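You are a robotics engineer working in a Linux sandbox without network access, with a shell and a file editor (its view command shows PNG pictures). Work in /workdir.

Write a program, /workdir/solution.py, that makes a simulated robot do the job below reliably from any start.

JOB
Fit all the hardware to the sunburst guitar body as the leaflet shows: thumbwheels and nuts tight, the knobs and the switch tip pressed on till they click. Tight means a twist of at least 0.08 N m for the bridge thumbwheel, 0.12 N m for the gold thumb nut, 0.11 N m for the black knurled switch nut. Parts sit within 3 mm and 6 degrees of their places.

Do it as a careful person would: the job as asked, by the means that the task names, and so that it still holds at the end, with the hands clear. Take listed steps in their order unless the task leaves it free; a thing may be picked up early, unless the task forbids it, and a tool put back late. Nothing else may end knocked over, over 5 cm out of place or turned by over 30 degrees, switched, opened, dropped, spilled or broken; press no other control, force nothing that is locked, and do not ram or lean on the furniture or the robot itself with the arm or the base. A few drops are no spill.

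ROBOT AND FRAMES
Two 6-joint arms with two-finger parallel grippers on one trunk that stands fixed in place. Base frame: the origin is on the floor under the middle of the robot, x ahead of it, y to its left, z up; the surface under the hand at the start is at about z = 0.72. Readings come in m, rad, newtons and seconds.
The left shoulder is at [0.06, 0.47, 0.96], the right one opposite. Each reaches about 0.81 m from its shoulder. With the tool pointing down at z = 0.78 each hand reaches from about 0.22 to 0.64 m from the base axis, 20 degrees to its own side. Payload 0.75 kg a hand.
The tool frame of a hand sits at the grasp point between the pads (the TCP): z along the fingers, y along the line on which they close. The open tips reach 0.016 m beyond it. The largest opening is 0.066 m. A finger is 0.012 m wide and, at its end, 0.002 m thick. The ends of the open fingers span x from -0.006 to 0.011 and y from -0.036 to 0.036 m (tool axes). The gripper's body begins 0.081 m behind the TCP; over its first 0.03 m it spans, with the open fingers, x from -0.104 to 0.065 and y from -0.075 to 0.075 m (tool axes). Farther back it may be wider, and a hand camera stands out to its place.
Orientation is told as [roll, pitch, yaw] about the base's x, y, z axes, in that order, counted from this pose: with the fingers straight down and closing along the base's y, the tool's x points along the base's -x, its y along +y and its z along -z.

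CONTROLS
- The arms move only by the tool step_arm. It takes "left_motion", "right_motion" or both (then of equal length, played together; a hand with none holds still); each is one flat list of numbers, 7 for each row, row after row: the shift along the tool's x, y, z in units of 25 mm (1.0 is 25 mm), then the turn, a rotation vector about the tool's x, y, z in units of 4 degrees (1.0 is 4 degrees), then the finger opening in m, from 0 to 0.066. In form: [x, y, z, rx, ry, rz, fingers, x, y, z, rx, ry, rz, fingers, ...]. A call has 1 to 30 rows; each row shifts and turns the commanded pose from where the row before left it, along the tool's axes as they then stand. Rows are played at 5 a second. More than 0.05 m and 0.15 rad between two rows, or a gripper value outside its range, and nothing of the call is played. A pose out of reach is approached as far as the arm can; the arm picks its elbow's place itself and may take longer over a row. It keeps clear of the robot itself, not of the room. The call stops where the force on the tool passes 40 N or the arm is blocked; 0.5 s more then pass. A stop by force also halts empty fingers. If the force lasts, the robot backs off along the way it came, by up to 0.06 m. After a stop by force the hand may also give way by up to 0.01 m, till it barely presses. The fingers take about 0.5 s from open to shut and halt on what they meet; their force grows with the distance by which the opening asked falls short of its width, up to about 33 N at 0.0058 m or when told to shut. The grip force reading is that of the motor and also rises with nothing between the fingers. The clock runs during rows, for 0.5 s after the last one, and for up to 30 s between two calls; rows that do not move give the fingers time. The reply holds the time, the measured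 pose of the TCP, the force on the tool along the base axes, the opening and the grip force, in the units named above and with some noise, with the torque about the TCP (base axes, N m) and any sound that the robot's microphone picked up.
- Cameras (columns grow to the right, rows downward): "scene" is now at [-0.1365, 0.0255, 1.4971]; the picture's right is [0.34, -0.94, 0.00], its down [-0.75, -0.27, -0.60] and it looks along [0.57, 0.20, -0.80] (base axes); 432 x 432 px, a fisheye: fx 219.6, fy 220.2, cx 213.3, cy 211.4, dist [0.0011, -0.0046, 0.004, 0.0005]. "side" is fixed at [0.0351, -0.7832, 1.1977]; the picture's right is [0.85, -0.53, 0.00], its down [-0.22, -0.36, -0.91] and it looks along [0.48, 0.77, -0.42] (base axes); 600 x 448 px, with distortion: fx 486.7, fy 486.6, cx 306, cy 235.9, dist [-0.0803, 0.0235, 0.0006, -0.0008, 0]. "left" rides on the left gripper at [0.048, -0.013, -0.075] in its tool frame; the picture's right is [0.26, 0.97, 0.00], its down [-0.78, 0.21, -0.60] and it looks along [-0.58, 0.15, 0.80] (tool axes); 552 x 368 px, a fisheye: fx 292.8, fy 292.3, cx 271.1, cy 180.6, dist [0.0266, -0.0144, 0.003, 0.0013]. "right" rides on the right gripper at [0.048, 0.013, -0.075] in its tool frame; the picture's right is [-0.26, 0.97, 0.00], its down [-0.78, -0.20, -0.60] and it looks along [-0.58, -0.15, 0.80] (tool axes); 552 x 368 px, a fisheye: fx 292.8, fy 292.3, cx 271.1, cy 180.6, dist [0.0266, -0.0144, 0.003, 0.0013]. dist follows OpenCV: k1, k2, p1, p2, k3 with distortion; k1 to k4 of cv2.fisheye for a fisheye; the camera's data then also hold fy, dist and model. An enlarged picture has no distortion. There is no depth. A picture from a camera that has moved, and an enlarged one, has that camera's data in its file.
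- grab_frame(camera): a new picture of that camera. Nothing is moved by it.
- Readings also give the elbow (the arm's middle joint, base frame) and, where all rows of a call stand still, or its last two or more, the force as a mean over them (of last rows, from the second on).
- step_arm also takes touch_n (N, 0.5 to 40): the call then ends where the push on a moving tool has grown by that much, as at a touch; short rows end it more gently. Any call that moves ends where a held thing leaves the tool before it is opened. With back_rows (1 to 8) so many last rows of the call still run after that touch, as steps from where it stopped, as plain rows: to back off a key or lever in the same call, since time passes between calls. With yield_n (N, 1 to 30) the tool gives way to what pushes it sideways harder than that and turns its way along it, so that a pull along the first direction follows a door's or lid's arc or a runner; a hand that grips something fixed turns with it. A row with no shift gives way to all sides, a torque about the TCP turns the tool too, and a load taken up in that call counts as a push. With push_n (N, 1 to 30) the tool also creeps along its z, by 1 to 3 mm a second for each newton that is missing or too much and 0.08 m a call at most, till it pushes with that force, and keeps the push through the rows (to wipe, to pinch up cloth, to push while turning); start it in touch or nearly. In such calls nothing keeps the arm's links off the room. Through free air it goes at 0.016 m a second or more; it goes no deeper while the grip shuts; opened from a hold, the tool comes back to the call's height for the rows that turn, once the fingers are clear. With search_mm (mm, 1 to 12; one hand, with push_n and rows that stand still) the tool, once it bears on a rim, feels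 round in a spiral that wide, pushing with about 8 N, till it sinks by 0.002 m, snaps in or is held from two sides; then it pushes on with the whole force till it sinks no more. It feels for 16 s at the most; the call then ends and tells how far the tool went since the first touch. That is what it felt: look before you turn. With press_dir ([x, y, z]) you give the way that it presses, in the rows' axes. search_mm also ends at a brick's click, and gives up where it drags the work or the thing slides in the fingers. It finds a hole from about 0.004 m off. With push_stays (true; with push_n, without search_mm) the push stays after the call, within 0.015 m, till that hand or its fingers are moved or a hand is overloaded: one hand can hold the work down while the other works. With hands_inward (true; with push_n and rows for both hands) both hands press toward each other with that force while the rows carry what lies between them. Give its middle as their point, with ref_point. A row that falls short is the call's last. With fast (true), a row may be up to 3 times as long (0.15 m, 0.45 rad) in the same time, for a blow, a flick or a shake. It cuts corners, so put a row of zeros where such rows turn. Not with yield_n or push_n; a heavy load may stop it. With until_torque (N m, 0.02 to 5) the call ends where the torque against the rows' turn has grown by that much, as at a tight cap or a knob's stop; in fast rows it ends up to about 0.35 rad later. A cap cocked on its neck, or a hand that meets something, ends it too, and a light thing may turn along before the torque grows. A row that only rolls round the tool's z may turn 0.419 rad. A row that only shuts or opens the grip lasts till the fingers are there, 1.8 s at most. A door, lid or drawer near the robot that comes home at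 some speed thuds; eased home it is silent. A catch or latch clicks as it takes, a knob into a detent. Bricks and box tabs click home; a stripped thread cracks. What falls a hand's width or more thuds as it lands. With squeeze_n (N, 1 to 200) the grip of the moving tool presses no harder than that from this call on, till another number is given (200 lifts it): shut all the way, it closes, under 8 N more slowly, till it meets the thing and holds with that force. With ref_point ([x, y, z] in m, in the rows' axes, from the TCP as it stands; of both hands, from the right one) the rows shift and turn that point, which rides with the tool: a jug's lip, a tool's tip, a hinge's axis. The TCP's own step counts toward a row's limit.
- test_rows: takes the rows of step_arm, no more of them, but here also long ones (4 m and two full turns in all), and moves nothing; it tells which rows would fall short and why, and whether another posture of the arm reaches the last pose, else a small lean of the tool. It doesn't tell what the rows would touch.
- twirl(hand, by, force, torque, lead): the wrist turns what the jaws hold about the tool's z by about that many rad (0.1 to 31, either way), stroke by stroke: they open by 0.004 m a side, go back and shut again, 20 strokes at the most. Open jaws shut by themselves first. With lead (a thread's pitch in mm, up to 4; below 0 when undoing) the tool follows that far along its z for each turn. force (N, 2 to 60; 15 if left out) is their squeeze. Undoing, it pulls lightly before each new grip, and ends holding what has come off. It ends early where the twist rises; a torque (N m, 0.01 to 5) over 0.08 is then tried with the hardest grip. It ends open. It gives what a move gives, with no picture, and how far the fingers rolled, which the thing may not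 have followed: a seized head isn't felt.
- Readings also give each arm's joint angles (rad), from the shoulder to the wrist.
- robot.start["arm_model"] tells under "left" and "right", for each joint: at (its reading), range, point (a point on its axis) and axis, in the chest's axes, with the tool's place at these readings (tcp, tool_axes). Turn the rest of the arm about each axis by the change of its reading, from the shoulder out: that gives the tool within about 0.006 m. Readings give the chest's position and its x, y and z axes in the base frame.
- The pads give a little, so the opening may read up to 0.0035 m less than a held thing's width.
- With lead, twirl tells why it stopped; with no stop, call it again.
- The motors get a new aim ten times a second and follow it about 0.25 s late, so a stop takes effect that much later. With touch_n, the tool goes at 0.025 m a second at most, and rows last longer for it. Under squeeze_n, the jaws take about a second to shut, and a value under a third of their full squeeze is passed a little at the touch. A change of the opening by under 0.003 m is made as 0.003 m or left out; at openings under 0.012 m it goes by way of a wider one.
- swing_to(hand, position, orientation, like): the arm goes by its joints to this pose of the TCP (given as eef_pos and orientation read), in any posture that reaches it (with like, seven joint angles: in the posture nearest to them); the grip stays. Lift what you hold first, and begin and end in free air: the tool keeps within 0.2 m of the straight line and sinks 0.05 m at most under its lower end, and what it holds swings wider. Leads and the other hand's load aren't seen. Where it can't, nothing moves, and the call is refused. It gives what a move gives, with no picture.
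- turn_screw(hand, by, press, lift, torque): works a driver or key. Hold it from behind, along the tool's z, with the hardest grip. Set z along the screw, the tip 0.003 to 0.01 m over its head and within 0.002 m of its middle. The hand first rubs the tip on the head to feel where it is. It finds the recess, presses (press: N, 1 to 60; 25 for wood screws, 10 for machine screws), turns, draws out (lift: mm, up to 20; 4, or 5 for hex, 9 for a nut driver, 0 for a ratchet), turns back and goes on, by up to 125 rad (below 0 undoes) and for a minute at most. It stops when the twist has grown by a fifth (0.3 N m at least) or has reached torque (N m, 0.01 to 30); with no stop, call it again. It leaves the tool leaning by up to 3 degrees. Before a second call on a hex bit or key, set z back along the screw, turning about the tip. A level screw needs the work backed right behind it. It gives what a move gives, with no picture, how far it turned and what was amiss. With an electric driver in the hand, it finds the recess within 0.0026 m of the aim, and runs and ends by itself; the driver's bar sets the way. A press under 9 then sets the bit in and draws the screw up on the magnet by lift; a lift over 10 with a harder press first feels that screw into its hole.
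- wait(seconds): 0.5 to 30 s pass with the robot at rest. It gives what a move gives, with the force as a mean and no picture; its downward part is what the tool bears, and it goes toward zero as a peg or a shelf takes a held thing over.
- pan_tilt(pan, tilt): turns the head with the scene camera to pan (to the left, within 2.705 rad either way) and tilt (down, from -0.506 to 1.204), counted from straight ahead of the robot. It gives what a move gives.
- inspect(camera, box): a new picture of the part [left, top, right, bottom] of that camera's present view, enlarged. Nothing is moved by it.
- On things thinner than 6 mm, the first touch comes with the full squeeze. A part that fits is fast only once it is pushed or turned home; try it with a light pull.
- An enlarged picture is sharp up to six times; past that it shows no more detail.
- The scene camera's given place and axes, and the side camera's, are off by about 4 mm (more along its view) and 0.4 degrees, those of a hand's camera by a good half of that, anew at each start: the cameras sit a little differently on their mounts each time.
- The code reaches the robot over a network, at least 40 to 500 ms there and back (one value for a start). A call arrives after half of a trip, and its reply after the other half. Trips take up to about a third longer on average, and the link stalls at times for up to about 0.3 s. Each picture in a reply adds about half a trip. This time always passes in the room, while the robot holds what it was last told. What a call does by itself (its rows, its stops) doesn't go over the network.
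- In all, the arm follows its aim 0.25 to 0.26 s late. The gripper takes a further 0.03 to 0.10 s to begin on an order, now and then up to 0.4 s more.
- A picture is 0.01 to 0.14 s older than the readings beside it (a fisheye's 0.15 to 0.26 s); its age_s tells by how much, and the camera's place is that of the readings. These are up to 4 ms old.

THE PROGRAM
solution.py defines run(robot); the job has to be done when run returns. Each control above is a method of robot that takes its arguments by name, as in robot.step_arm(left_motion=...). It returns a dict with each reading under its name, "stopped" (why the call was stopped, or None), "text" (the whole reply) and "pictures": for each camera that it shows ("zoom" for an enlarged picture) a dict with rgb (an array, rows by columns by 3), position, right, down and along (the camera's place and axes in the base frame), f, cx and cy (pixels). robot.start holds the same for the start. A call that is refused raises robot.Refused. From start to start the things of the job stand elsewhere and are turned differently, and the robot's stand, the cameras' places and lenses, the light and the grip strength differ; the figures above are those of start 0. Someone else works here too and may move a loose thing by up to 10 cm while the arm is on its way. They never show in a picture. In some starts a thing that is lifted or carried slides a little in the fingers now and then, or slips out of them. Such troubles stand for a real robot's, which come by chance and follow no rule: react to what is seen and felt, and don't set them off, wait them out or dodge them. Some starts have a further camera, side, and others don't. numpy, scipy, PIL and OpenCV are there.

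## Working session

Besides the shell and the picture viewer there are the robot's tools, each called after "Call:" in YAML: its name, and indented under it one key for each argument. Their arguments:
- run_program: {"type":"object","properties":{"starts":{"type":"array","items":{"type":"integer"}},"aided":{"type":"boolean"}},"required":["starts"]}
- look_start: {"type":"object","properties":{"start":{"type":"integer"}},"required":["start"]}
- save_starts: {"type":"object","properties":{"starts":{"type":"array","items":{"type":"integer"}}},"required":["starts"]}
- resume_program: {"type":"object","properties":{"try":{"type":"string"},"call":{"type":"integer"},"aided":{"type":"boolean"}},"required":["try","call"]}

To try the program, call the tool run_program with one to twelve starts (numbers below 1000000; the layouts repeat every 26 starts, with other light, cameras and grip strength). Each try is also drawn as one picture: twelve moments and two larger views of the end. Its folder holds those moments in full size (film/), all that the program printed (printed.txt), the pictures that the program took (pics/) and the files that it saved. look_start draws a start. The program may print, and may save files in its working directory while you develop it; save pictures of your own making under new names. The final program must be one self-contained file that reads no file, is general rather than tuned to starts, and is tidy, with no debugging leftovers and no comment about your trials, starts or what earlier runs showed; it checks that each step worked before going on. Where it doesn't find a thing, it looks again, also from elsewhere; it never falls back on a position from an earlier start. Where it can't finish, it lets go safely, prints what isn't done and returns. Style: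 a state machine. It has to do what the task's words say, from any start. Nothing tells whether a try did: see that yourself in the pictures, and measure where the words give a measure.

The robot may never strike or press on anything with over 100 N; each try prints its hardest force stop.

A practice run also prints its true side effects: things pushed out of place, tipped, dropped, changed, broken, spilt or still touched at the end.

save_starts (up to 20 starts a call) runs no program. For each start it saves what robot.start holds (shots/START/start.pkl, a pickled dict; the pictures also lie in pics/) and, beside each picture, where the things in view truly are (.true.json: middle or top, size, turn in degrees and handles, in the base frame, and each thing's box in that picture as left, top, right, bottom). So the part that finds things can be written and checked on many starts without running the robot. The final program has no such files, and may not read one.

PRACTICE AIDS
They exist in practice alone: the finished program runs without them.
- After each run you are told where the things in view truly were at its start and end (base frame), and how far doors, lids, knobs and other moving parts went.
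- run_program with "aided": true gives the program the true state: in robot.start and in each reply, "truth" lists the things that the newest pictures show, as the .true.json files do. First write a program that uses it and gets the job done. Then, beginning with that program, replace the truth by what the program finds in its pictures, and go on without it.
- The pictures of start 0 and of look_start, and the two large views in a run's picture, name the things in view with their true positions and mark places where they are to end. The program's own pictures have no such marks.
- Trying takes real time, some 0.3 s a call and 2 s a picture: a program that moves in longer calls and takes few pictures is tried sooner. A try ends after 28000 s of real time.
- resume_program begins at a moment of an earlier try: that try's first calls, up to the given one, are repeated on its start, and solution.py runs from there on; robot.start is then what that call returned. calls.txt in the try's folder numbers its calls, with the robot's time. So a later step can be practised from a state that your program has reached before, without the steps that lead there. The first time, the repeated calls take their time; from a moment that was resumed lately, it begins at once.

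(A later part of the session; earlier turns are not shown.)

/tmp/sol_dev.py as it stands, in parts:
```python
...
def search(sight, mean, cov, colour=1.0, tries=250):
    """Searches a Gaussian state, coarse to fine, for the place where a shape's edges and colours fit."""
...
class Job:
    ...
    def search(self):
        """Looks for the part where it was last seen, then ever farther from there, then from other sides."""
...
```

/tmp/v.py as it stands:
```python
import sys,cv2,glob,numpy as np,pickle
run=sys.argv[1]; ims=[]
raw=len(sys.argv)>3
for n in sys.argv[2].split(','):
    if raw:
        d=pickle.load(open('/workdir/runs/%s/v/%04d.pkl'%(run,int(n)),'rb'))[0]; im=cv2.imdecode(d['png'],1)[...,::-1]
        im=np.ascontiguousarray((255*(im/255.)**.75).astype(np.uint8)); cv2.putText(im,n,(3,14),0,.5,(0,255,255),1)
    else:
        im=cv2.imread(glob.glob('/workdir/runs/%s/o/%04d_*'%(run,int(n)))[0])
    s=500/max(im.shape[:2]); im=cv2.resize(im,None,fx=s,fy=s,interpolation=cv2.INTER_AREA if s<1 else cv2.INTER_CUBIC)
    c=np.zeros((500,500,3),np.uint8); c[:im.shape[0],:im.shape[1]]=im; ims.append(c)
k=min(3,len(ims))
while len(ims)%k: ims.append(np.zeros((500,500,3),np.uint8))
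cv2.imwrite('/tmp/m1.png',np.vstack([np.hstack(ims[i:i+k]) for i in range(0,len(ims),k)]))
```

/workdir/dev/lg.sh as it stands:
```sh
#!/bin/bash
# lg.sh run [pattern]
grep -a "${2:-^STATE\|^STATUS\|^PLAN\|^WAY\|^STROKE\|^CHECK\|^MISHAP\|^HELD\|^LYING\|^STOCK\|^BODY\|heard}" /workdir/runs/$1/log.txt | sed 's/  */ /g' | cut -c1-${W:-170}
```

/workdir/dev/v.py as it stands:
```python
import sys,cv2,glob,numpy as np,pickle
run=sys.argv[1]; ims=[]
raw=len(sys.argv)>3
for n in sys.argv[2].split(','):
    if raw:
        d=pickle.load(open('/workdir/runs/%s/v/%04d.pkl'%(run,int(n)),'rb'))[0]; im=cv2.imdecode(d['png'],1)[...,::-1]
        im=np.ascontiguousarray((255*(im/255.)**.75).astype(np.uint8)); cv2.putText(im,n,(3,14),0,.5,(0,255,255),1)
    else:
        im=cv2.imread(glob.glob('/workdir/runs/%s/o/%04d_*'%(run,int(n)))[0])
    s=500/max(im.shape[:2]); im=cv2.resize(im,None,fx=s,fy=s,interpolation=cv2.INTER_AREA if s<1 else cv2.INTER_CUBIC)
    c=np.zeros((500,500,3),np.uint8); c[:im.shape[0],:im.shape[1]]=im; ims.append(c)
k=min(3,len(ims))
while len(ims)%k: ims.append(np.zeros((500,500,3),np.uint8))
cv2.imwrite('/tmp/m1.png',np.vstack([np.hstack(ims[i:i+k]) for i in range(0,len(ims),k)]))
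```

```bash
cd /workdir && python3 dev/v.py 024_start33 48,50,55,57,62,64,69,71,97 raw; awk '/STATE REGRIP/{c++} c==1' runs/024_start33/log.txt | grep -a "^[LR] \|STATE\|grasp" | sed 's/  */ /g' | cut -c1-150 | head -40
```

```text
STATE REGRIP switch tip tries 2 real 471 cpu 34.3 pic 50
R t 242 rows 22 miss [ 0.3 -0.9 -0.9 -2.3 6.7 5. ] F [-6.9 -4.4 0.4] Mz 0.00 gap 5.5 grip 0 
R t 243 rows 1 miss [ 0.9 -1.6 0.2 -3. -0.1 -1.5] F [ 1.3 -0.1 2.3] Mz 0.05 gap 5.5 grip 0 
R t 246 rows 5 miss [-2.1 -0.2 -2.3 -3.7 2.8 -2.6] F [2.2 1.8 1.5] Mz 0.02 gap 5.5 grip 0 
R t 248 rows 1 miss [-2.2 -0.7 -1.8 -1.6 7.9 -3. ] F [-5.7 -3.6 0.5] Mz 0.00 gap 5.5 grip 0.1 
R t 249 rows 1 miss [ 0.4 -0.6 -0.2 -0.9 -5.4 6.1] F [-5.1 -4. 1.4] Mz 0.01 gap 5.5 grip 0.1 
grasp miss [ 0.5 -0.6 8.2]
R t 251 rows 2 miss [ 0.8 -0.6 1.4 1.2 -5.9 -2.9] F [0.5 0.8 1.9] Mz 0.03 gap 5.5 grip 0 
R t 252 rows 1 miss [-1.1 2.3 -0.2 5.1 1.6 1. ] F [-6. -4.1 0.6] Mz 0.01 gap 5.5 grip 0.1 
R t 254 rows 1 miss [-0.3 1.4 2. 0.4 -0.2 2.8] F [ 6.2 4.8 -2.7] Mz 0.01 gap 5.5 grip 0.1 
R t 255 rows 1 miss [ 1.2 1.9 1. 2.5 -7.8 4.9] F [ 0.5 -0.3 1.4] Mz 0.05 gap 5.5 grip 0 
R t 256 rows 1 miss [-0.9 0.5 0.3 -3.8 4. -1.4] F [ 4.6 2.3 -3.3] Mz 0.03 gap 5.5 grip 0.1 
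grasp miss [-1. 0.6 0.1]
R t 259 rows 6 touch [ 2.4 0.8 1.8 8.1 -5.7 -5.9] F [4.4 2.9 9.5] Mz 0.05 gap 5.2 grip 0 
STATE PRESS switch tip tries 2 real 504 cpu 35 pic 55
R t 261 rows 2 touch [ 1.5 2.6 5.3 15.6 -7.2 -0. ] F [3.3 2. 9.8] Mz 0.00 gap 5.2 grip 0.1 
R t 263 rows 2 touch [ 2.6 3.6 9.6 19.4 -11.6 -3.5] F [ 2.5 3.6 11.8] Mz 0.01 gap 6 grip 1.5 
R t 264 rows 2 touch [ 4. 8.2 15.5 30.2 -24.8 -6. ] F [-0.5 0.6 14.5] Mz -0.10 gap 6.7 grip 3.6 
R t 266 rows 2 touch [ 6. 11.2 21. 43.6 -35.6 -4.3] F [ 3.1 4.7 18.4] Mz -0.10 gap 6.9 grip 4.8 
R t 267 rows 2 touch [ 8.2 14.1 25.7 52.6 -48. -6.9] F [ 3.4 5.7 20.2] Mz -0.10 gap 7.3 grip 6.1 
R t 269 rows 2 touch [ 10.4 16.6 30.4 61.5 -58.1 -5.1] F [ 5.4 6.6 22.7] Mz -0.07 gap 7.3 grip 5.7 
R t 270 rows 2 touch [ 12.4 18.2 35.4 66.1 -67.9 -2.3] F [ 6.2 6.8 21.7] Mz -0.10 gap 7.9 grip 7.7 
R t 272 rows 2 touch [ 15.7 20. 39.4 79. -80.7 -5.1] F [10.9 9.7 28.1] Mz -0.09 gap 7.8 grip 7.4 
R t 273 rows 2 touch [ 18.2 21.4 44.2 84.5 -91.7 -5.6] F [ 6.4 7.5 29.8] Mz -0.08 gap 8 grip 8 
R t 275 rows 2 touch [ 21.4 22.6 48.5 89.3 -106.3 -3.9] F [ 7.7 7.5 30.7] Mz -0.09 gap 8.3 grip 8.4 
R t 276 rows 1 touch [0.2 1.3 1.2 3.1 0.6 0.3] F [-3.1 -0.6 2.9] Mz 0.02 gap 6 grip 1.9 
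STATE RELEASE switch tip tries 2 real 555 cpu 35 pic 55
R t 277 rows 0 touch F [-3.3 -1.8 3.4] Mz -0.01 gap 6 grip 1.9 
R t 280 rows 5 miss [ 1.2 -1.2 -0.4 -1.3 -1. 0.2] F [ 2.7 1.4 -4.3] Mz -0.05 gap 5.5 grip 0.1 
STATE CHECK switch tip tries 2 real 561 cpu 35 pic 55
```

View /tmp/m1.png

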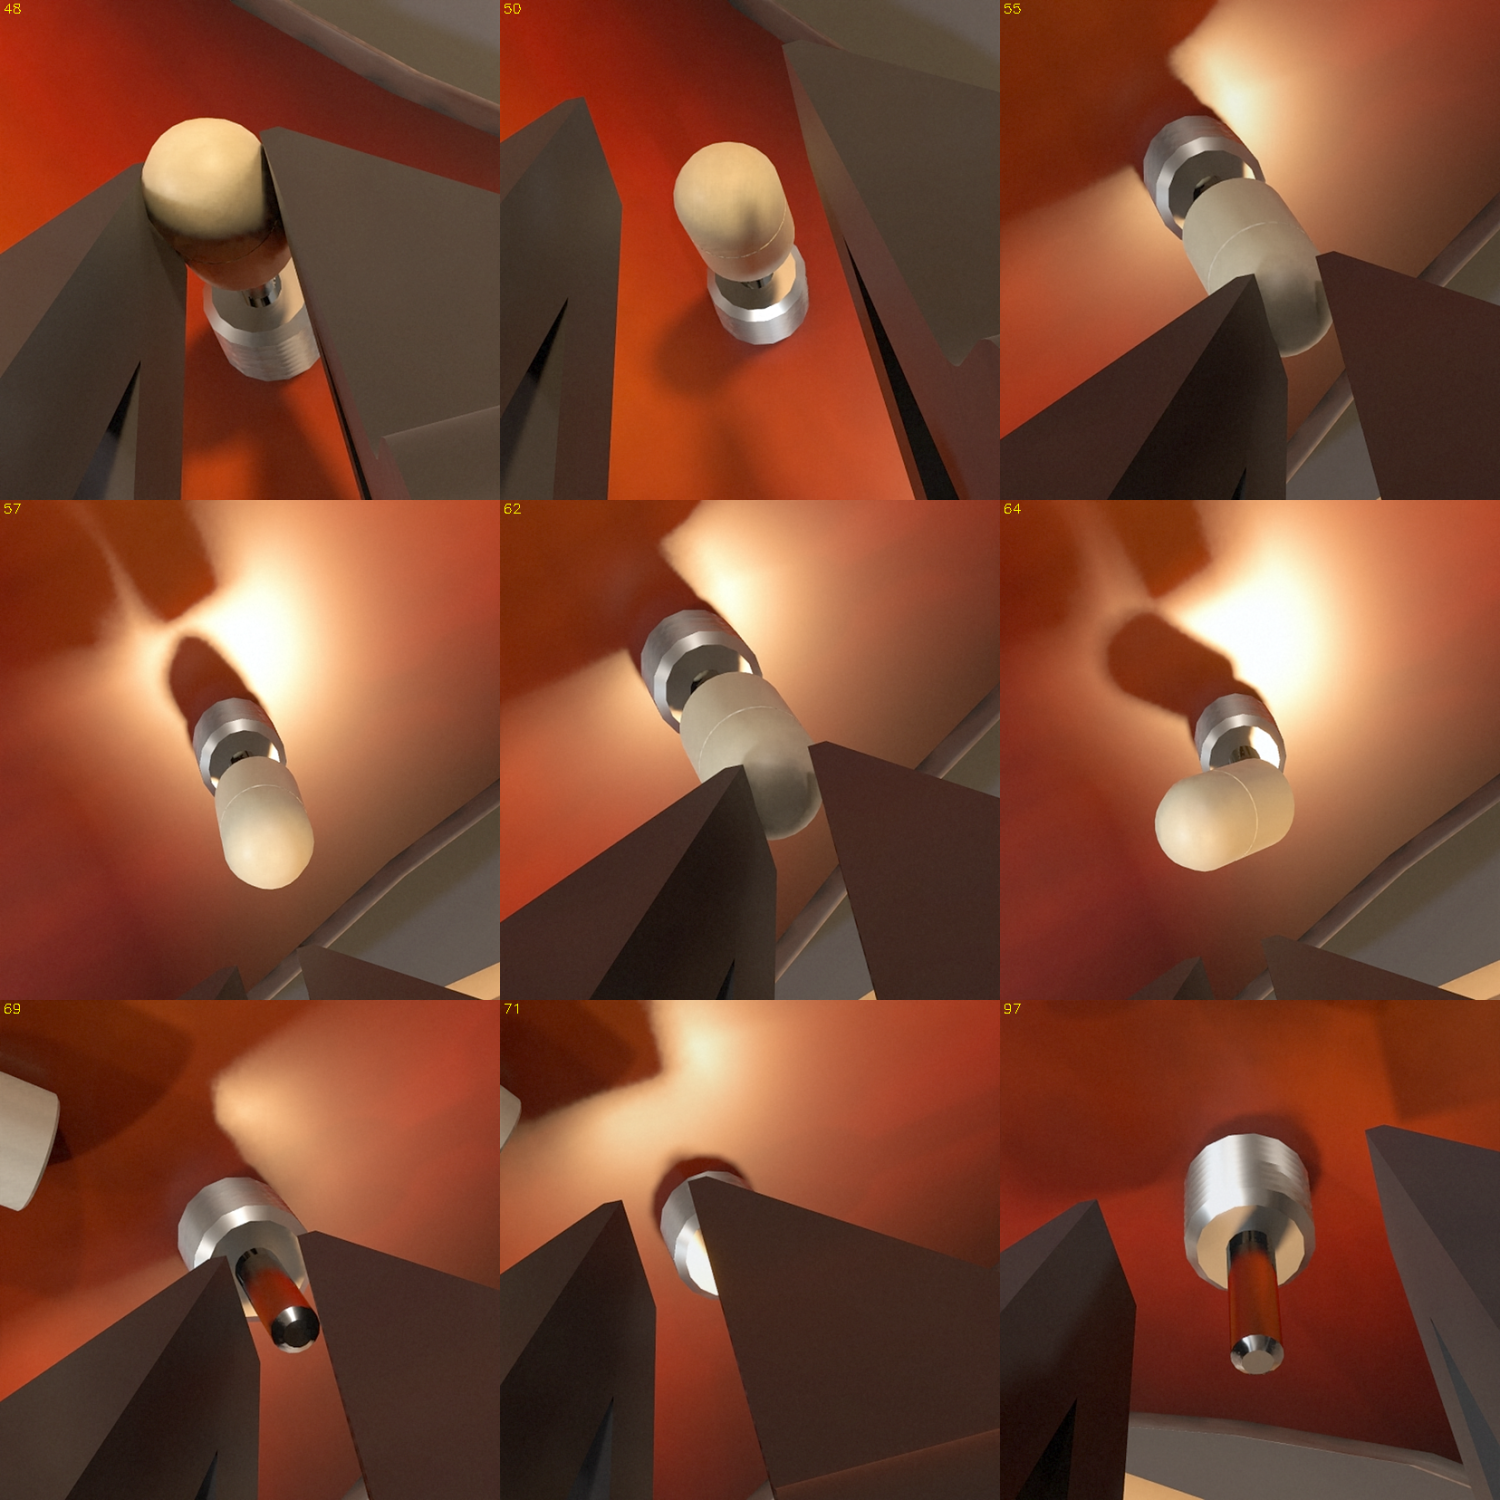

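```bash
cd /workdir && cat > dev/tips.py <<'E'
import glob,re,sys
for f in sorted(glob.glob('/workdir/runs/0[12]*_start*/log.txt')):
    if f.split('/')[-2][:3] not in sys.argv[1].split(','): continue
    L=[re.sub(' +',' ',l.rstrip()) for l in open(f,errors='replace')]
    on=False; out=[]; last=''; tilt=''; seq=[]
    for l in L:
        if l.startswith('STATE'):
            on='switch tip' in l; st=l.split()[1]
            if seq: out.append('   '+st0+' '+last0+' | '+' '.join(seq)); seq=[]
            st0=st; last0=last
        if not on: continue
        if l.startswith('PLAN'):
            m=re.search(r'tilt (\S+)',l); tilt=m and m.group(1)
        if l.startswith('STATUS'): last='tilt %s '%tilt+l[7:l.index('yaw')]
        if l.startswith('CHECK'): out.append('     '+l[17:]); last='tilt ? check'
        if l[:2] in('L ','R ') and (st=='PRESS' or 'heard' in l):
            m=re.search(r'F \[([^\]]*)\]',l); F=[float(x) for x in m.group(1).split()]
            g=re.search(r'gap (\S+) grip (\S+)',l)
            if not seq: last0=last; seq.append('g%s'%g.group(2))
            seq.append('%.0f'%F[2]+('!'+l.split('heard:')[1].strip() if 'heard' in l else '')+('#' if 'stopped' in l else ''))
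    if out: print(f.split('/')[-2]); print('\n'.join(o[:170] for o in out))
E
python3 dev/tips.py 017,018,019,020,021
```

```text
Traceback (most recent call last):
  File "/workdir/dev/tips.py", line 19, in <module>
    if not seq: last0=last; seq.append('g%s'%g.group(2))
                                             ^^^^^^^
AttributeError: 'NoneType' object has no attribute 'group'
```

```bash
cd /workdir && sed -i "s/seq.append('g%s'%g.group(2))/seq.append('g%s'%(g.group(2) if g else '?'))/" dev/tips.py && python3 dev/tips.py 017,018,019,020,021,024
```

```text
018_start2
   PRESS tilt 45 xyz [-2.2 5.2 18.4] axis [-0.5 -0.4]  | g? 16 18 18 21 21 22 24 24 25 25 -5
     seen False q 0.0338 xyz [-2.2 5.2 18.4] axis [-0.5 -0.4] yaw 60.5 fastened False
   PRESS tilt 45 xyz [ 0.6 1.7 18.1] axis [-0. -0.2]  | g? 13 14 15 17 18 20 21 22 23 22 -2
     seen True q 0.407 xyz [-1.7 -5.6 8.3] axis [3.9 7. ] yaw 60.1 fastened False
019_start28
   PRESS tilt 45 xyz [ 1. 3.6 19.8] axis [-0.4 -1. ]  | g32.6 8 11 16 18 16!snap -2
     seen True q 0.544 xyz [-0.6 -1.3 15.3] axis [-0.8 3.7] yaw 60.4 fastened True
019_start39
   PRESS tilt 15 xyz [ 0.2 -0.1 18.2] axis [-0.3 -0.1]  | g26.2 5 11 8 12 13 15 14!snap -5
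     seen True q 0.781 xyz [ 0.2 0.1 13.9] axis [-2.7 -2.9] yaw 29.8 fastened True
021_start28
   PRESS tilt 45 xyz [-0.4 -0.3 21.3] axis [ 0.3 -0.2]  | g33 8 10!snap 4
     seen True q 0.729 xyz [ 1.8 -1.3 14.3] axis [-7.5 6.5] yaw -60 fastened True
021_start29
   PRESS tilt 48 xyz [ 0.1 0.1 21. ] axis [-0.3 -0.3]  | g24.7 7 10 11 15 0#
     seen True q 0.963 xyz [-0. -0. 19.2] axis [-0.2 -0.6] yaw 44.8 fastened False
   PRESS tilt ? check | g25.2 6 8 12 13 15 -0!snap#
     seen True q 0.801 xyz [-0.4 0. 15.2] axis [1.7 1.6] yaw 44.8 fastened True
021_start36
   PRESS tilt 45 xyz [-0.5 0.6 20.3] axis [-0.2 0.1]  | g32.8 8 10 13 16 19 22 4#
     seen True q 0.919 xyz [-0.2 0.1 16.1] axis [-1.2 -2.6] yaw 0.125 fastened False
   PRESS tilt ? check | g33.2 5 6!snap 3
     seen True q 1.04 xyz [-0.3 -0.1 15.8] axis [-2.9 -1.9] yaw 0.0693 fastened True
024_start28
   INSERT tilt 45 xyz [-0.7 0.9 21.7] axis [ 0.4 -0.2]  | g33.3 9!snap
   PRESS tilt 45 xyz [-0.9 0.7 14.4] axis [ 2.5 -3.4]  | g33.4 3
     seen True q 0.558 xyz [-0.7 0.4 15.8] axis [ 1.9 -4.2] yaw -46.4 fastened True
024_start29
   PRESS tilt 40 xyz [-0.3 -0. 18.9] axis [-4.5 3.9]  | g24.5 7 6 9 12 3
     seen True q 0.834 xyz [-0.6 0.4 20.1] axis [-3.3 2.5] yaw -45.6 fastened False
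   PRESS tilt ? check | g3.2 7 9!snap 5
     seen True q 0.945 xyz [-0.5 -0.2 15.2] axis [-4.7 3.9] yaw -45.6 fastened True
024_start30
   PRESS tilt 45 xyz [-1.8 -0.3 20.9] axis [ 2.5 -3.3]  | g32.8 6 8 11 13 4
     seen True q 1.23 xyz [-1.5 -0.4 22.4] axis [ 4.2 -3.8] yaw -3.2 fastened False
   PRESS tilt 34 xyz [-0.5 -0.5 21.3] axis [-0.7 0.2]  | g32.6 7 9 11 13 3
     seen True q 0.726 xyz [-0.4 -0.2 19.6] axis [-5.5 -2.2] yaw 30.1 fastened False
   PRESS tilt ? check | g0.1 8 12 12 16 17 10 4
     seen True q 0.906 xyz [-0.8 0.2 20.6] axis [-1.3 0.5] yaw 29.9 fastened False
   PRESS tilt ? check | g0.1 9 9 13 15 19 3#
     seen True q 1.01 xyz [-0.7 0.2 20.4] axis [-0.9 0.4] yaw 29.9 fastened False
   PRESS tilt ? check | g0 8 8 14 16 19 22 14 7
     seen True q 0.929 xyz [-0.6 0.2 17.2] axis [-4.2 -2.7] yaw 30 fastened False
   PRESS tilt ? check | g0.2 2!snap 2
     seen True q 0.92 xyz [-0.8 0.2 16.2] axis [-1.8 0.4] yaw 29.9 fastened True
024_start32
   PRESS tilt 46 xyz [-0.9 -1.1 18.9] axis [-0.4 0.9]  | g33.2 8 7 11 14 9
     seen True q 0.832 xyz [-1. -0.7 20. ] axis [-0.1 0. ] yaw 45.5 fastened False
   PRESS tilt ? check | g2.8 7 12 12 4!snap#
     seen True q 0.938 xyz [-0.4 -0.6 15.3] axis [-3.8 -2.3] yaw 45.5 fastened True
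024_start33
   PRESS tilt 60 xyz [-1.5 -1.2 18.1] axis [-1.2 3.1]  | g31.3 5 8 14 18 3
     seen True q 0.77 xyz [-0.7 -1.6 20.5] axis [-5.2 -4.1] yaw 62 fastened False
   PRESS tilt ? check | g0.1 10 12 14 18 20 23 22 28 30 31 3
     seen True q 0.76 xyz [-0.7 -0. 21.4] axis [-2.8 -2.5] yaw 61.9 fastened False
   PRESS tilt ? check | g0.3 4 9 13 17 18 19 24 24 24 27 5
     seen True q 0.264 xyz [-3. 0.2 8.2] axis [-6.5 -0.2] yaw 61.8 fastened False
   PRESS tilt ? check | g2.4 3 7 7 3
     seen True q 0.774 xyz [-2.5 -0.3 6. ] axis [-10.2 0.3] yaw 61.8 fastened False
     seen True q 0.523 xyz [-3.4 -2.4 8.3] axis [-13.4 -9. ] yaw 61.8 fastened False
024_start34
   PRESS tilt 52.5 xyz [-0.4 -0.9 17.4] axis [-3.5 1.4]  | g32.7 7 9 13 15 3
     seen True q 0.558 xyz [-1.6 -4.3 11. ] axis [-3.6 -8.6] yaw 62.3 fastened False
   PRESS tilt 48 xyz [-1.3 -0.7 21. ] axis [-4.7 -3.2]  | g33.2 4 7 12 13 7
     seen True q 0.429 xyz [2.2 3. 8.6] axis [-10. 4.1] yaw 29.1 fastened False
     seen True q 0.684 xyz [17.3 6. -5.3] axis [-18.4 19.4] yaw 25.9 fastened False
024_start36
   INSERT tilt 45 xyz [-0.4 0.6 20.9] axis [-0.2 0. ]  | g32.3 10!snap
   RECOVER tilt 45 xyz [-3.3 -0.8 18.1] axis [0.8 1.8]  | g33.2 -4!pop
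   PRESS tilt 45 xyz [-0.4 1.2 23.7] axis [-0.2 -0.1]  | g33.1 4
     seen True q 0.463 xyz [-4.9 -2.8 10.1] axis [6.3 4.1] yaw 0.417 fastened True
024_start37
   PRESS tilt 40 xyz [ 1. 0.6 18.2] axis [-1.9 -1.9]  | g33 6 10 11 13 6
     seen True q 0.724 xyz [ 0.9 0.7 22.5] axis [ 5.2 22.5] yaw 30.4 fastened False
024_start38
   PRESS tilt 48 xyz [-1.6 -0.5 20. ] axis [-4.2 -2.2]  | g32.7 8 9 12 15 2
     seen False q 0.179 xyz [-1.6 -0.5 20. ] axis [-4.2 -2.2] yaw 63.3 fastened False
   PRESS tilt ? check | g3.6 5 8 11 13 3#
     seen True q 0.377 xyz [-2.2 -4.9 7.5] axis [-2.7 -4.8] yaw 63.5 fastened False
024_start39
   INSERT tilt 45 xyz [ 1.1 1.1 22.7] axis [0.1 1.6]  | g25.8 2!snap
   INSERT tilt 45 xyz [ 1.8 -3.2 19.2] axis [-9.7 9.3]  | g25.6 2!pop#
   PRESS tilt 45 xyz [ 1.8 1.5 26. ] axis [-0.5 -0.1]  | g26.1 1
     seen True q 0.664 xyz [-0.3 0.5 -0.1] axis [-4.2 -3. ] yaw -14.7 fastened True
```

```bash
cd /workdir && grep -l "push_n\|yield_n" runs/*/calls.txt runs/*/log.txt runs/*/printed.txt dev/*.py 2>/dev/null | head -20; ls runs | tr '\n' ' ' | cut -c1-900; ls runs/024_start33
```

```text
002_start1 003_start0 004_start0 005_start0 007_start0 008_start0 008_start1 008_start10 008_start2 009_start0 010_start0 011_start0 011_start10 012_start1 012_start10 013_start1 013_start10 014_start111 014_start33 014_start59 014_start7 014_start85 015_start11 015_start35 016_start10 016_start59 016_start7 017_start0 017_start1 017_start10 017_start12 017_start13 017_start2 017_start3 017_start4 017_start6 017_start7 017_start8 017_start9 018_start0 018_start1 018_start10 018_start13 018_start2 018_start6 018_start7 018_start8 019_start27 019_start28 019_start29 019_start30 019_start32 019_start33 019_start35 019_start36 019_start38 019_start39 019_start56 019_start61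 020_start26 020_start27 020_start28 020_start29 020_start30 020_start61 021_start28 021_start29 021_start30 021_start32 021_start33 021_start35 021_start36 021_start37 021_start38 021_start39 021_start56 021_start61 022_s
calls.txt
film
film.png
log.txt
o
pics
printed.txt
solution.py
v
```

```bash
cd /workdir && for s in 56 34 37; do echo == $s; grep -a '^STATE [IPRCSG]\|^STATUS\|^PLAN\|^WAY\|^CHECK\|^MISHAP\|heard\|^LYING' runs/024_start$s/log.txt | grep -v "^STATE \(PLAN\|PICK\|CARRY\)" | sed 's/  */ /g; s/ real.*pic/ pic/; s/switch tip//' | cut -c1-110 > /tmp/t$s.txt; done; head -24 /tmp/t56.txt; echo; head -48 /tmp/t34.txt; echo; tail -22 /tmp/t37.txt
```

```text
== 56
== 34
== 37
STATE SURVEY tries 0 pic 0
PLAN  right from board [-139.5 -296.2 4.9] lean 89.1 cost 3.77 11.3 tilt 45 exact True skew 0 gap 22 arc 0
LYING  board True 0.464 [ 0.5 1. -0. -6.8 1.7 -12.2]
MISHAP PICK the hand is held up
STATE RECOVER  tries 2 pic 36
STATE SEARCH  tries 3 pic 36
PLAN  right from board [-138.1 -296.4 4.9] lean 89.8 cost 4.07 11.7 tilt 45 exact True skew 0 gap 22 arc 0
LYING  board True 0.472 [ 0. 0.6 0.1 -1. 0.3 -11.8]
MISHAP PICK the hand is held up
STATE RECOVER  tries 5 pic 46
STATE SEARCH  tries 6 pic 46
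PLAN  right from board [-137.9 -296.3 4.9] lean 89.8 cost 4.06 11.7 tilt 45 exact True skew 0 gap 22 arc 0
LYING  board True 0.457 [ -0.4 0.4 0.2 -1.2 0.3 -19.5]
MISHAP PICK the hand is held up
STATE RECOVER  tries 8 pic 56
STATE SEARCH  tries 9 pic 56
PLAN  right from board [-138. -296.4 5. ] lean 89.9 cost 4.06 11.7 tilt 45 exact True skew 0 gap 22 arc 0
LYING  board True 0.462 [ -0.1 0.6 0.2 0.3 -0.1 -15.2]
MISHAP PICK the hand is held up
STATE RECOVER  tries 11 pic 66
STATE SEARCH  tries 12 pic 66
PLAN  right from board [-138.1 -296.4 4.9] lean 90 cost 4.08 11.7 tilt 45 exact True skew 0 gap 22 arc 0
LYING  board True 0.465 [ -0.2 0.5 0.2 -0.3 0.1 -22.3]
MISHAP PICK the hand is held up

STATE SURVEY tries 0 pic 0
PLAN  right from board [ -24.7 -342.2 5. ] lean 89.8 cost 3.8 11.2 tilt 45 exact True skew 0 gap 22 arc 0
LYING  board True 0.708 [-0. 0.4 0.2 -1. 0. 0.7]
STATUS xyz [-111.4 -258.2 -9.2] axis [ 0.2 57.3] yaw 89.8 q 0.725
WAY goal 6.99 0 [ 86.2 -90.9 20.5]
STATE INSERT  tries 1 pic 39
STATUS xyz [ 0.6 2.7 45.5] axis [-0.3 -0.1] yaw 0.485 q 0.907
STATUS xyz [-0.8 0.2 27.2] axis [ 0.5 -0.1] yaw -0.00282 q 0.922
STATUS xyz [ 0.3 -0.3 22.6] axis [-0.1 0. ] yaw 0.0354 q 0.899
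STATUS xyz [-3.1 -0.2 19.3] axis [ 1.4 -2.6] yaw -2.57 q 0.811
STATUS xyz [ 2.2 -0.2 24. ] axis [-0.5 -0.1] yaw 0.0741 q 0.879
STATUS xyz [ 1.2 -1. 23.6] axis [-0.3 0.2] yaw 0.00236 q 0.883
STATUS xyz [-0.5 -2.7 23.4] axis [ 0.6 -3.9] yaw -3.63 q 0.634
STATUS xyz [ 2.6 1.6 23.2] axis [-3. -0.2] yaw 0.331 q 0.856
STATUS xyz [ 1.9 1. 22.7] axis [ 0.3 -0. ] yaw 0.00671 q 0.84
STATUS xyz [ 1.8 1.1 22.6] axis [0.4 0. ] yaw -0.0193 q 0.845
STATUS xyz [ 0.1 -1.8 22. ] axis [-0. 0.3] yaw -0.186 q 0.85
STATUS xyz [-0.3 2.5 22.1] axis [-0.3 0.1] yaw -0.0675 q 0.858
STATUS xyz [ 2.2 -0.8 22.6] axis [-0.5 -0.2] yaw -0.191 q 0.851
STATUS xyz [-0.7 0.1 21.7] axis [-0.4 0. ] yaw 0.372 q 0.836
STATUS xyz [-4. -0.9 16.9] axis [ 3.6 -5.2] yaw -2.38 q 0.801
STATUS xyz [ 2.4 2.5 21.6] axis [-0.9 -0.1] yaw 0.0527 q 0.835
STATUS xyz [ 2. -0.5 21.3] axis [-0.5 0. ] yaw 0.344 q 0.816
MISHAP INSERT the part does not find its seat
STATE RECOVER  tries 2 pic 73
STATUS xyz [ 1.8 -1.7 50.7] axis [-0.7 0.1] yaw 0.248 q 0.68
WAY goal 6.33 0 [ 86.2 -90.9 20.5]
STATE INSERT  tries 2 pic 76
STATUS xyz [ 1. -0.2 44.2] axis [-0.1 -0.3] yaw -0.214 q 0.756
STATUS xyz [-0.9 0.8 29.5] axis [0.1 0.1] yaw 0.186 q 0.679
STATUS xyz [ 0.3 0.3 22.2] axis [0. 0.2] yaw 0.173 q 0.75
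MISHAP INSERT the part is not seen in the fingers
STATE RECOVER  tries 3 pic 84
STATE SEARCH  tries 4 pic 88
PLAN  right from body [-87.8 10.6 5.1] lean 89.8 cost 3.54 10.9 tilt 45 exact True skew 0 gap 22 arc 0
LYING  body True 1.01 [-0.5 -0.4 0.3 0.2 2.1 2.6]
STATUS xyz [-174.1 102.5 35.2] axis [-57. 5.1] yaw -4.85 q 0.724
WAY goal 6.68 0 [ 86.2 -90.9 20.5]
STATE INSERT  tries 5 pic 101
STATUS xyz [-0.2 -0.6 43.4] axis [ 0.3 -0.2] yaw -0.403 q 0.862
STATUS xyz [-0.4 -3.3 26. ] axis [0.4 0.7] yaw -0.464 q 0.89
STATUS xyz [ 0.5 1.7 24. ] axis [-0.3 -0.1] yaw 0.506 q 0.878
STATUS xyz [ 0.7 -0.7 21.4] axis [-0.2 -0.1] yaw 0.077 q 0.921
STATUS xyz [-2.1 -0.5 18.6] axis [ 1.8 -3.4] yaw -2.2 q 0.895
STATUS xyz [ 0.6 1. 23.6] axis [-0.4 -0. ] yaw -0.0998 q 0.874
STATUS xyz [-4.8 -0.4 19.1] axis [ 2.1 -3.4] yaw -2.84 q 0.795
STATUS xyz [ 1.2 -0.5 23.3] axis [-0.6 -0.1] yaw 0.0487 q 0.855
STATUS xyz [-0.2 -1.2 23.4] axis [ 0.9 -3.9] yaw -2.7 q 0.919

STATUS xyz [-0.7 -0.7 49.3] axis [-7.6 -4.1] yaw 30.4 q 0.687
WAY body 1.43 12.1 [-70. 20. 0.]
PLAN  right from body [-70. 20. 0.] lean 0 cost 2.62 9.13 tilt 40 exact True skew 0 gap 22 arc 0
LYING  body True 0.853 [ 0.8 0.6 0.4 4.9 -3.3 0. ]
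STATUS xyz [-156.5 112.5 30.8] axis [-0.4 -0. ] yaw 60.5 q 0.837
WAY goal 6.53 0 [ 86.2 -90.9 20.5]
STATE INSERT  tries 10 pic 129
STATUS xyz [-0.4 0.8 40. ] axis [0.9 0.1] yaw 29.9 q 0.68
STATUS xyz [ 0.4 -0.5 30.2] axis [0.2 0. ] yaw 29.9 q 0.716
STATUS xyz [ 0.2 0.1 22.2] axis [-0.4 0.2] yaw 30.2 q 0.672
STATUS xyz [ 1. 0.6 18.2] axis [-1.9 -1.9] yaw 30.7 q 0.568
STATE PRESS  tries 10 pic 137
STATE RELEASE  tries 10 pic 137
STATE CHECK  tries 10 pic 137
CHECK  seen True q 0.724 xyz [ 0.9 0.7 22.5] axis [ 5.2 22.5] yaw 30.4 fastened False
PLAN  right from body [ 87.1 -90.2 22.5] lean 23.8 cost 5.29 15.7 tilt 55 exact True skew 0 gap 22 arc 0
LYING  body True 1.1 [ -0.6 -0.4 0.1 -119.1 185.7 -67.7]
PLAN none [ 86.4 -90.6 22.6]
STATE SEARCH  tries 12 pic 141
PLAN none [142.3 -20.4 7. ]
STATE SEARCH  tries 13 pic 149
STATE GIVE_UP  tries 13 pic 239
```

```bash
cd /workdir && python3 dev/v.py 024_start34 45,47,49,51,53,67 raw; cp /tmp/m1.png /tmp/m2.png; python3 dev/v.py 024_start56 33,35,36,45,46,55; awk '/STATE PICK/{c++} c==1' runs/024_start56/log.txt | grep -a "^[LR] \|STATE\|grasp" | sed 's/  */ /g' | cut -c1-150 | head -12
```

```text
STATE PICK switch tip tries 1 real 434 cpu 62.8 pic 34
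R t 158 rows 32 miss [-0.4 -0.5 0.1 19.3 52.3 53.6] F [-5.9 -2.7 0.8] Mz 0.00 gap 21.8 grip 0 
R t 159 rows 32 miss [ 0.3 -0.4 -0.1 -4.2 3.8 -3.3] F [-5.6 -3.7 0.2] Mz 0.02 gap 21.8 grip 0 
R t 161 rows 6 miss [0.5 0.2 0.2 0.4 4.8 2.5] F [-5.2 -3.1 2.7] Mz -0.08 gap 21.8 grip 0.1 
R t 163 rows 5 miss [ 0.1 -1.2 3.7 -0.2 8.3 13.7] F [-13.5 -7.6 14.2] Mz 0.68 gap 21.8 grip 0 
R t 164 rows 1 miss [ 0.2 -1.1 3.8 2.2 8.6 12.4] F [-15.6 -8.7 17.4] Mz 0.87 gap 21.8 grip 0.1 
STATE RECOVER switch tip tries 2 real 457 cpu 63.1 pic 36
R t 167 rows 0 touch F [1.4 1.2 0.2] Mz 0.12 gap 29.7 grip 0.1 
R t 168 rows 5 miss [ 0.1 0.9 -3.3 -2.4 -11.8 -10.3] F [ 5.3 3.6 -4.3] Mz 0.06 gap 29.7 grip 0 
STATE SEARCH switch tip tries 3 real 466 cpu 63.1 pic 36
R t 173 rows 20 miss [ 0.7 0.4 -1.7 3.3 -3. -12.4] F [ 0.9 0. -3.8] Mz 0.02 gap 65.8 grip 0.1 
R t 174 rows 1 miss [-0. -0.1 -0.9 1.1 4.2 2.1] F [1. 0.4 2.3] Mz 0.06 gap 65.8 grip 0 
```

View /tmp/m2.png

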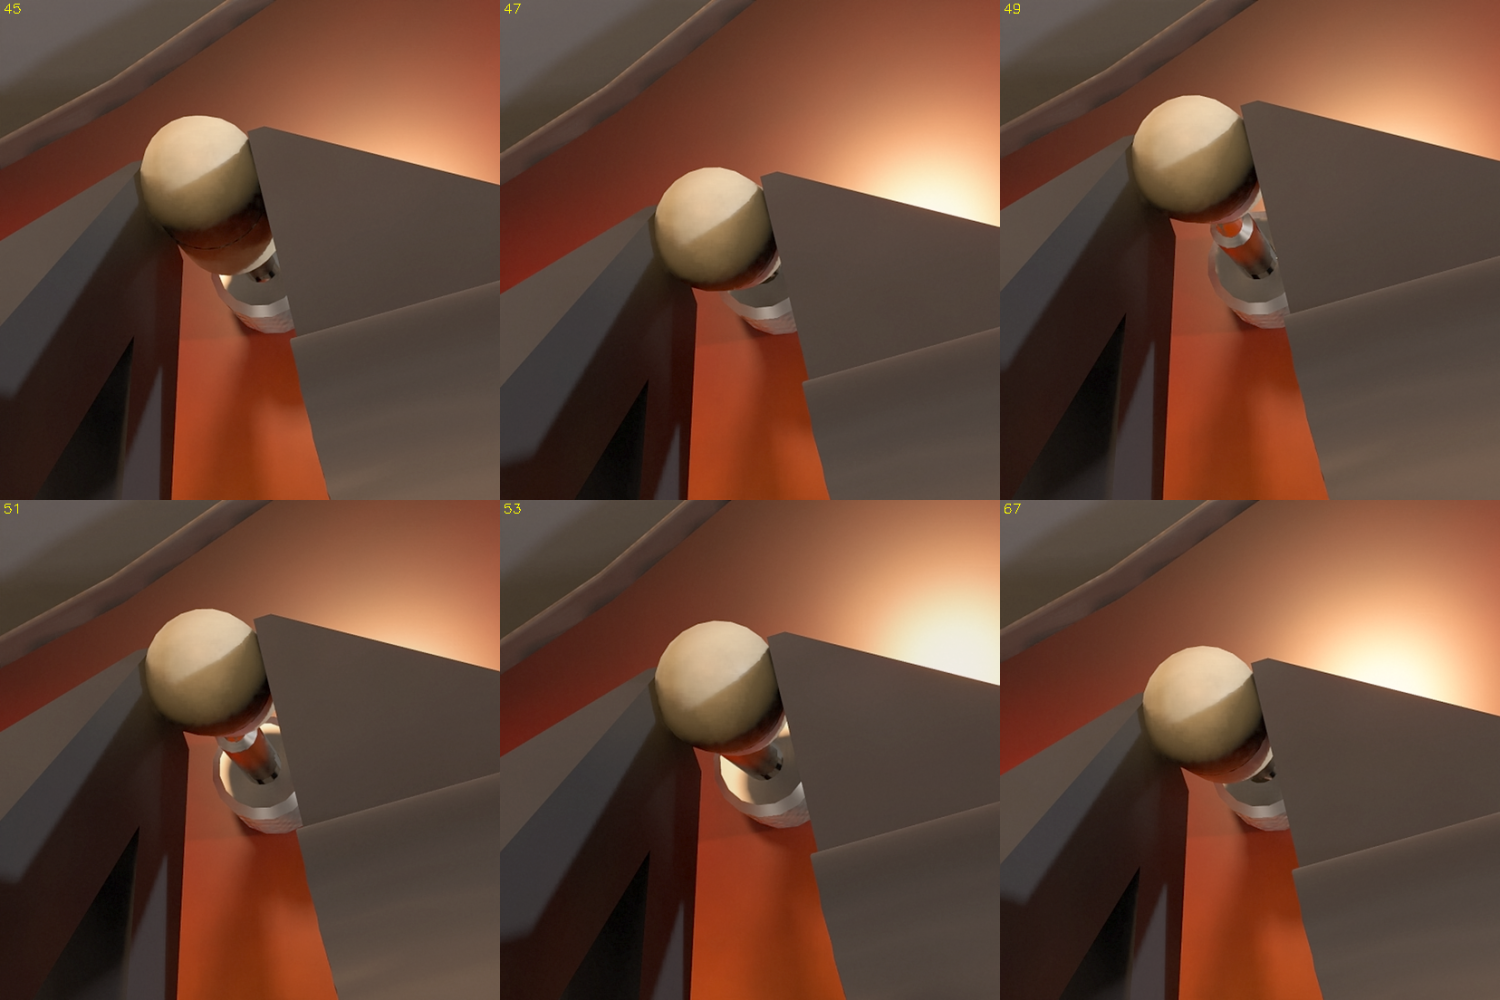

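```bash
cd /workdir && ls runs/024_start56/o | sed -n 28,44p | tr '\n' ' '; python3 dev/v.py 024_start56 33,34,35,36,37,38 raw; W=150 dev/lg.sh 024_start30 | awk '/STATE PLAN switch tip/{c=1} c' | head -8; ls runs/024_start56/film | head -20
```

```text
0028_.jpg 0029_.jpg 0030_.jpg 0031_.jpg 0032_.jpg 0033_.jpg 0034_.jpg 0035_.jpg 0036_switch_tip.jpg 0037_.jpg 0038_.jpg 0039_.jpg 0040_.jpg 0041_.jpg 0042_.jpg 0043_.jpg 0044_.jpg STATE PLAN switch tip tries 0 real 1404 cpu 45.9 pic 75
STOCK 20 amber knob boa [-181 -274 -4] 31 q0.89; switch tip boa [-138 -296 5] 89 q0.78; black knob boa [-182 -325 3] 86 q0.58
PLAN switch tip right from board [-138. -296.1 4.9] lean 89.4 cost 4 11.4 tilt 45 exact True skew 0 gap 22 arc 0
STATE PICK switch tip tries 1 real 1426 cpu 50.9 pic 79
LYING switch tip board True 0.483 [ -0.1 0.8 0.5 -5.9 1.5 -17.7]
STATE CARRY switch tip tries 1 real 1446 cpu 51.5 pic 83
STATUS xyz [-184.3 -212.5 -6.8] axis [ 9.3 56.5] yaw 80.3 q 0.688
HELD 8.6 [-2.3 -0.1 -0.8 -0.9 1.7 -0.9] 0.688
00_0s.png
01_15s.png
02_42s.png
03_73s.png
04_91s.png
05_145s.png
06_178s.png
07_222s.png
08_272s.png
09_345s.png
10_410s.png
11_478s.png
```

View /tmp/m1.png

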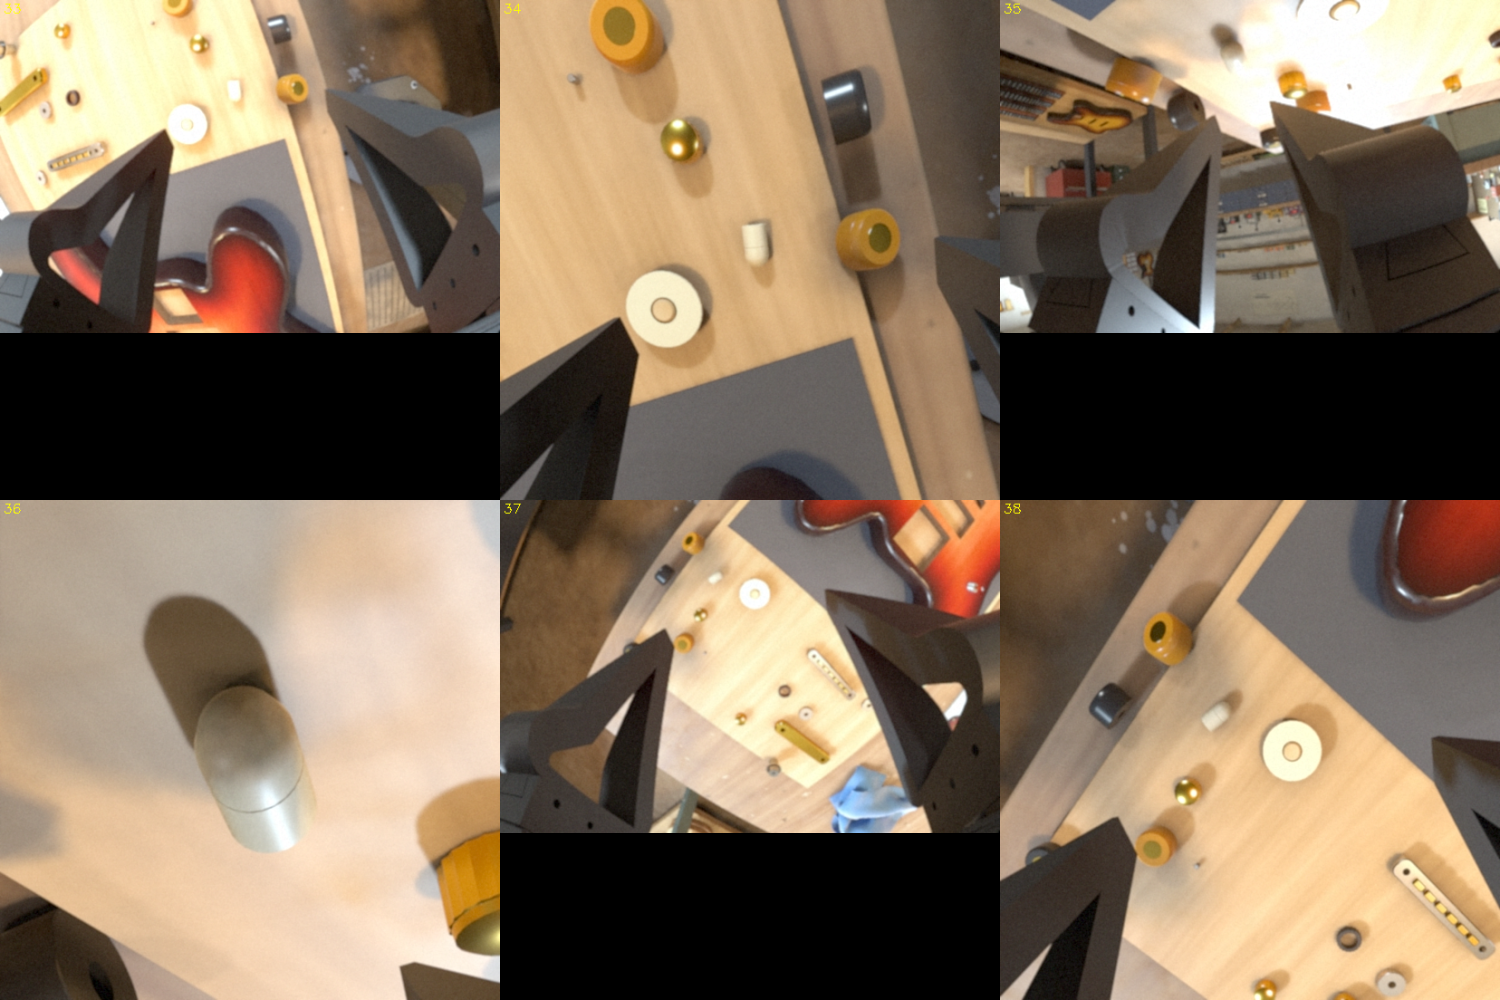

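```bash
cd /workdir && cat src/f_world.py | sed -n 1,140p
```

```text
# ---------------------------------------------------------------- what is known of the world

class World:
    """One Gaussian estimate of the arms' and cameras' errors, the board, the body and the part in hand."""

    PLAY = 2.2e-3

    def __init__(self, start):
        chest = np.array(start["chest position"])
        self.chain = {side: Chain(start["arm_model"][side], chest) for side in SIDES}
        self.wide = {camera: View(start["pictures"][camera], camera) for camera in (*SIDES, "scene")}
        self.mount = {side: inv(tool_reading(start, side)) @ self.wide[side].read for side in SIDES}
        mount = [2.5 * MM] * 3 + [0.3 * DEG] * 3
        blocks = {"head": [4 * MM] * 3 + [0.5 * DEG] * 3, "board": [0.08, 0.08, 3 * MM, 1.0 * DEG],
                  "body": [0.08, 0.08, 1.0 * DEG], "part": [0.0] * 6}
        for side in SIDES:
            blocks.update({(side, "offset"): np.array([1.5, 1.5, 1.5, 2.5, 2.5, 2.5]) * DEG,
                           (side, "play"): [self.PLAY] * 6, (side, "mount"): mount})
        ends = np.cumsum([len(b) for b in blocks.values()])
        self.at = {name: slice(end - len(b), end) for (name, b), end in zip(blocks.items(), ends)}
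        self.x, self.cov = np.zeros(ends[-1]), np.diag(np.concatenate(list(blocks.values())) ** 2)
        self.x[self.at["board"]] = 0.5, 0.02, 0.729, 0
        self.x[self.at["body"]] = 0.5 + BODY_OFFSET[0] * MM, 0.02 + BODY_OFFSET[1] * MM, 0
        for i in (0, 1):
            a, b = self.at["board"].start + i, self.at["body"].start + i
            self.cov[a, b] = self.cov[b, a] = 0.08 ** 2 - 0.5 * (4 * MM) ** 2
        self.board_shape, self.body_shape, self.fittings = board_shape(), body_shape(), fittings_shape()
        self.body_solids, self.hardware = body_solids(), Shape()
        self.parts, self.tracked, self.joints = [], None, {}

    def board(self, x=None):
        *place, turn = (self.x if x is None else x)[self.at["board"]]
        return pose(rot_z(turn), place)

    def body(self, x=None):
        x = self.x if x is None else x
        *place, turn = x[self.at["body"]]
        return pose(rot_z(turn), (*place, x[self.at["board"]][2] + BODY_TOP * MM))

    def support(self, points, margin=0):
        """The height of table, board, mat or body under points, each grown sideways by a margin (mm)."""
        board, body = self.board(), self.body()
        flat = abs(carry(inv(board), points)[:, :2]) / MM - margin
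        level = np.select([(flat < MAT_HALF).all(1), (flat < BOARD_HALF).all(1)], [MAT_THICK, 0], -BOARD_THICK)
        cell = np.clip(carry(inv(body), points)[:, :2] / MM + 300.5, 0, 599).astype(int)
        return np.maximum(board[2, 3] + level * MM, body[2, 3] + body_relief(max(margin, 0))[cell[:, 1], cell[:, 0]])

    def settled(self, kind, T):
        """A part's pose, raised or lowered until it touches what lies under it."""
        points = carry(T, kind.skin)
        return shift(z=(self.support(points) - points[:, 2]).max()) @ T

    def offsets(self, side, x=None):
        x = self.x if x is None else x
        return x[self.at[side, "offset"]] + x[self.at[side, "play"]]

    def tool(self, side, joints, x=None):
        """The true pose of a hand for the joint angles that it reads."""
        return self.chain[side].forward(joints + self.offsets(side, x))

    def lens(self, side, x=None):
        """The true pose of a hand's camera in its tool frame."""
        return self.mount[side] @ nudge((self.x if x is None else x)[self.at[side, "mount"]])

    def eye(self, view, x=None):
        if view.camera == "scene":
            return view.read @ nudge((self.x if x is None else x)[self.at["head"]])
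        return self.tool(view.camera, view.joints, x) @ self.lens(view.camera, x)

    def view(self, picture, camera, gap=0.0):
        view = View(picture, camera)
        if camera != "scene":
            view.joints, view.gap = self.chain[camera].inverse(view.read @ inv(self.mount[camera])), gap
        return view

    def loosen(self, name, deviations):
        block = self.at[name]
        self.cov[block, block] += np.diag(np.square(deviations))

    def moved(self, side, change):
        """Joints that have moved have lost part of their former play."""
        keep = np.ones(len(self.x))
        block = self.at[side, "play"]
        keep[block] = np.exp(-np.abs(change).sum() / 0.6) * np.where(abs(change) > 1e-3, 0.97, 1)
        self.x *= keep
        self.cov *= np.outer(keep, keep)
        self.loosen((side, "play"), self.PLAY * np.sqrt(1 - keep[block] ** 2))

    def frame(self, name, x=None):
        if name in SIDES:
            return self.tool(name, self.joints[name], x)
        return self.board(x) if name == "board" else self.body(x)

    def pose_of(self, part):
        return self.frame(part.parent) @ part.local

    def loose(self, kind=None):
        return [part for part in self.parts if not part.fitted and kind in (None, part.kind)]

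    def track(self, part, cov, parent=None):
        """Makes a part the one that is estimated, with a covariance in its own axes."""
        if parent:
            part.parent, part.local = parent, inv(self.frame(parent)) @ self.pose_of(part)
        block, self.tracked = self.at["part"], part
        self.cov[block], self.cov[:, block] = 0, 0
        self.cov[block, block] = part.kind.visible(cov)

    def count_as_fitted(self, part, local):
        """From now on the part serves as a landmark on the body."""
        part.fitted, part.local, self.tracked = True, local, None
        self.hardware.include(part.kind.shape, local)

    def seen_from(self, view, name, x=None):
        """A frame's pose in the camera of a view."""
        if name == view.camera:
            return inv(self.lens(name, x))
        return inv(self.eye(view, x)) @ self.frame(name, x)

    def screens(self, view, but=None, margin=1.2 * MM, parts=None):
        """What may hide things in a view: the fingers and the parts."""
        screens = Solids()
        if view.camera != "scene":
            screens.add(fingers_shape(round(view.gap / MM)).solids, inv(self.lens(view.camera)), margin)
        axis = view.rays(view.size / 2)
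        field = math.acos((view.rays(np.array([(0, 0), (1, 0), (0, 1), (1, 1)]) * view.size) @ axis).min())
        frames = {name: self.seen_from(view, name) for name in {part.parent for part in self.parts}}
        for part in self.parts if parts is None else parts:
            T = frames[part.parent] @ part.local
            middle = carry(T, part.kind.middle)
            near = math.acos(unit(middle) @ axis) < field + 1.3 * part.kind.radius / np.linalg.norm(middle)
            if part is not but and near:
                screens.add([part.kind.hull], T, margin if but is None else 0.3 * margin)
        return screens

    def fixed_sights(self, view):
        """The body, what stands on it and the board as far as the view shows them, the most telling first."""
        screens, body = self.screens(view), self.seen_from(view, "body")
        on_body = lambda x: self.seen_from(view, "body", x)
```

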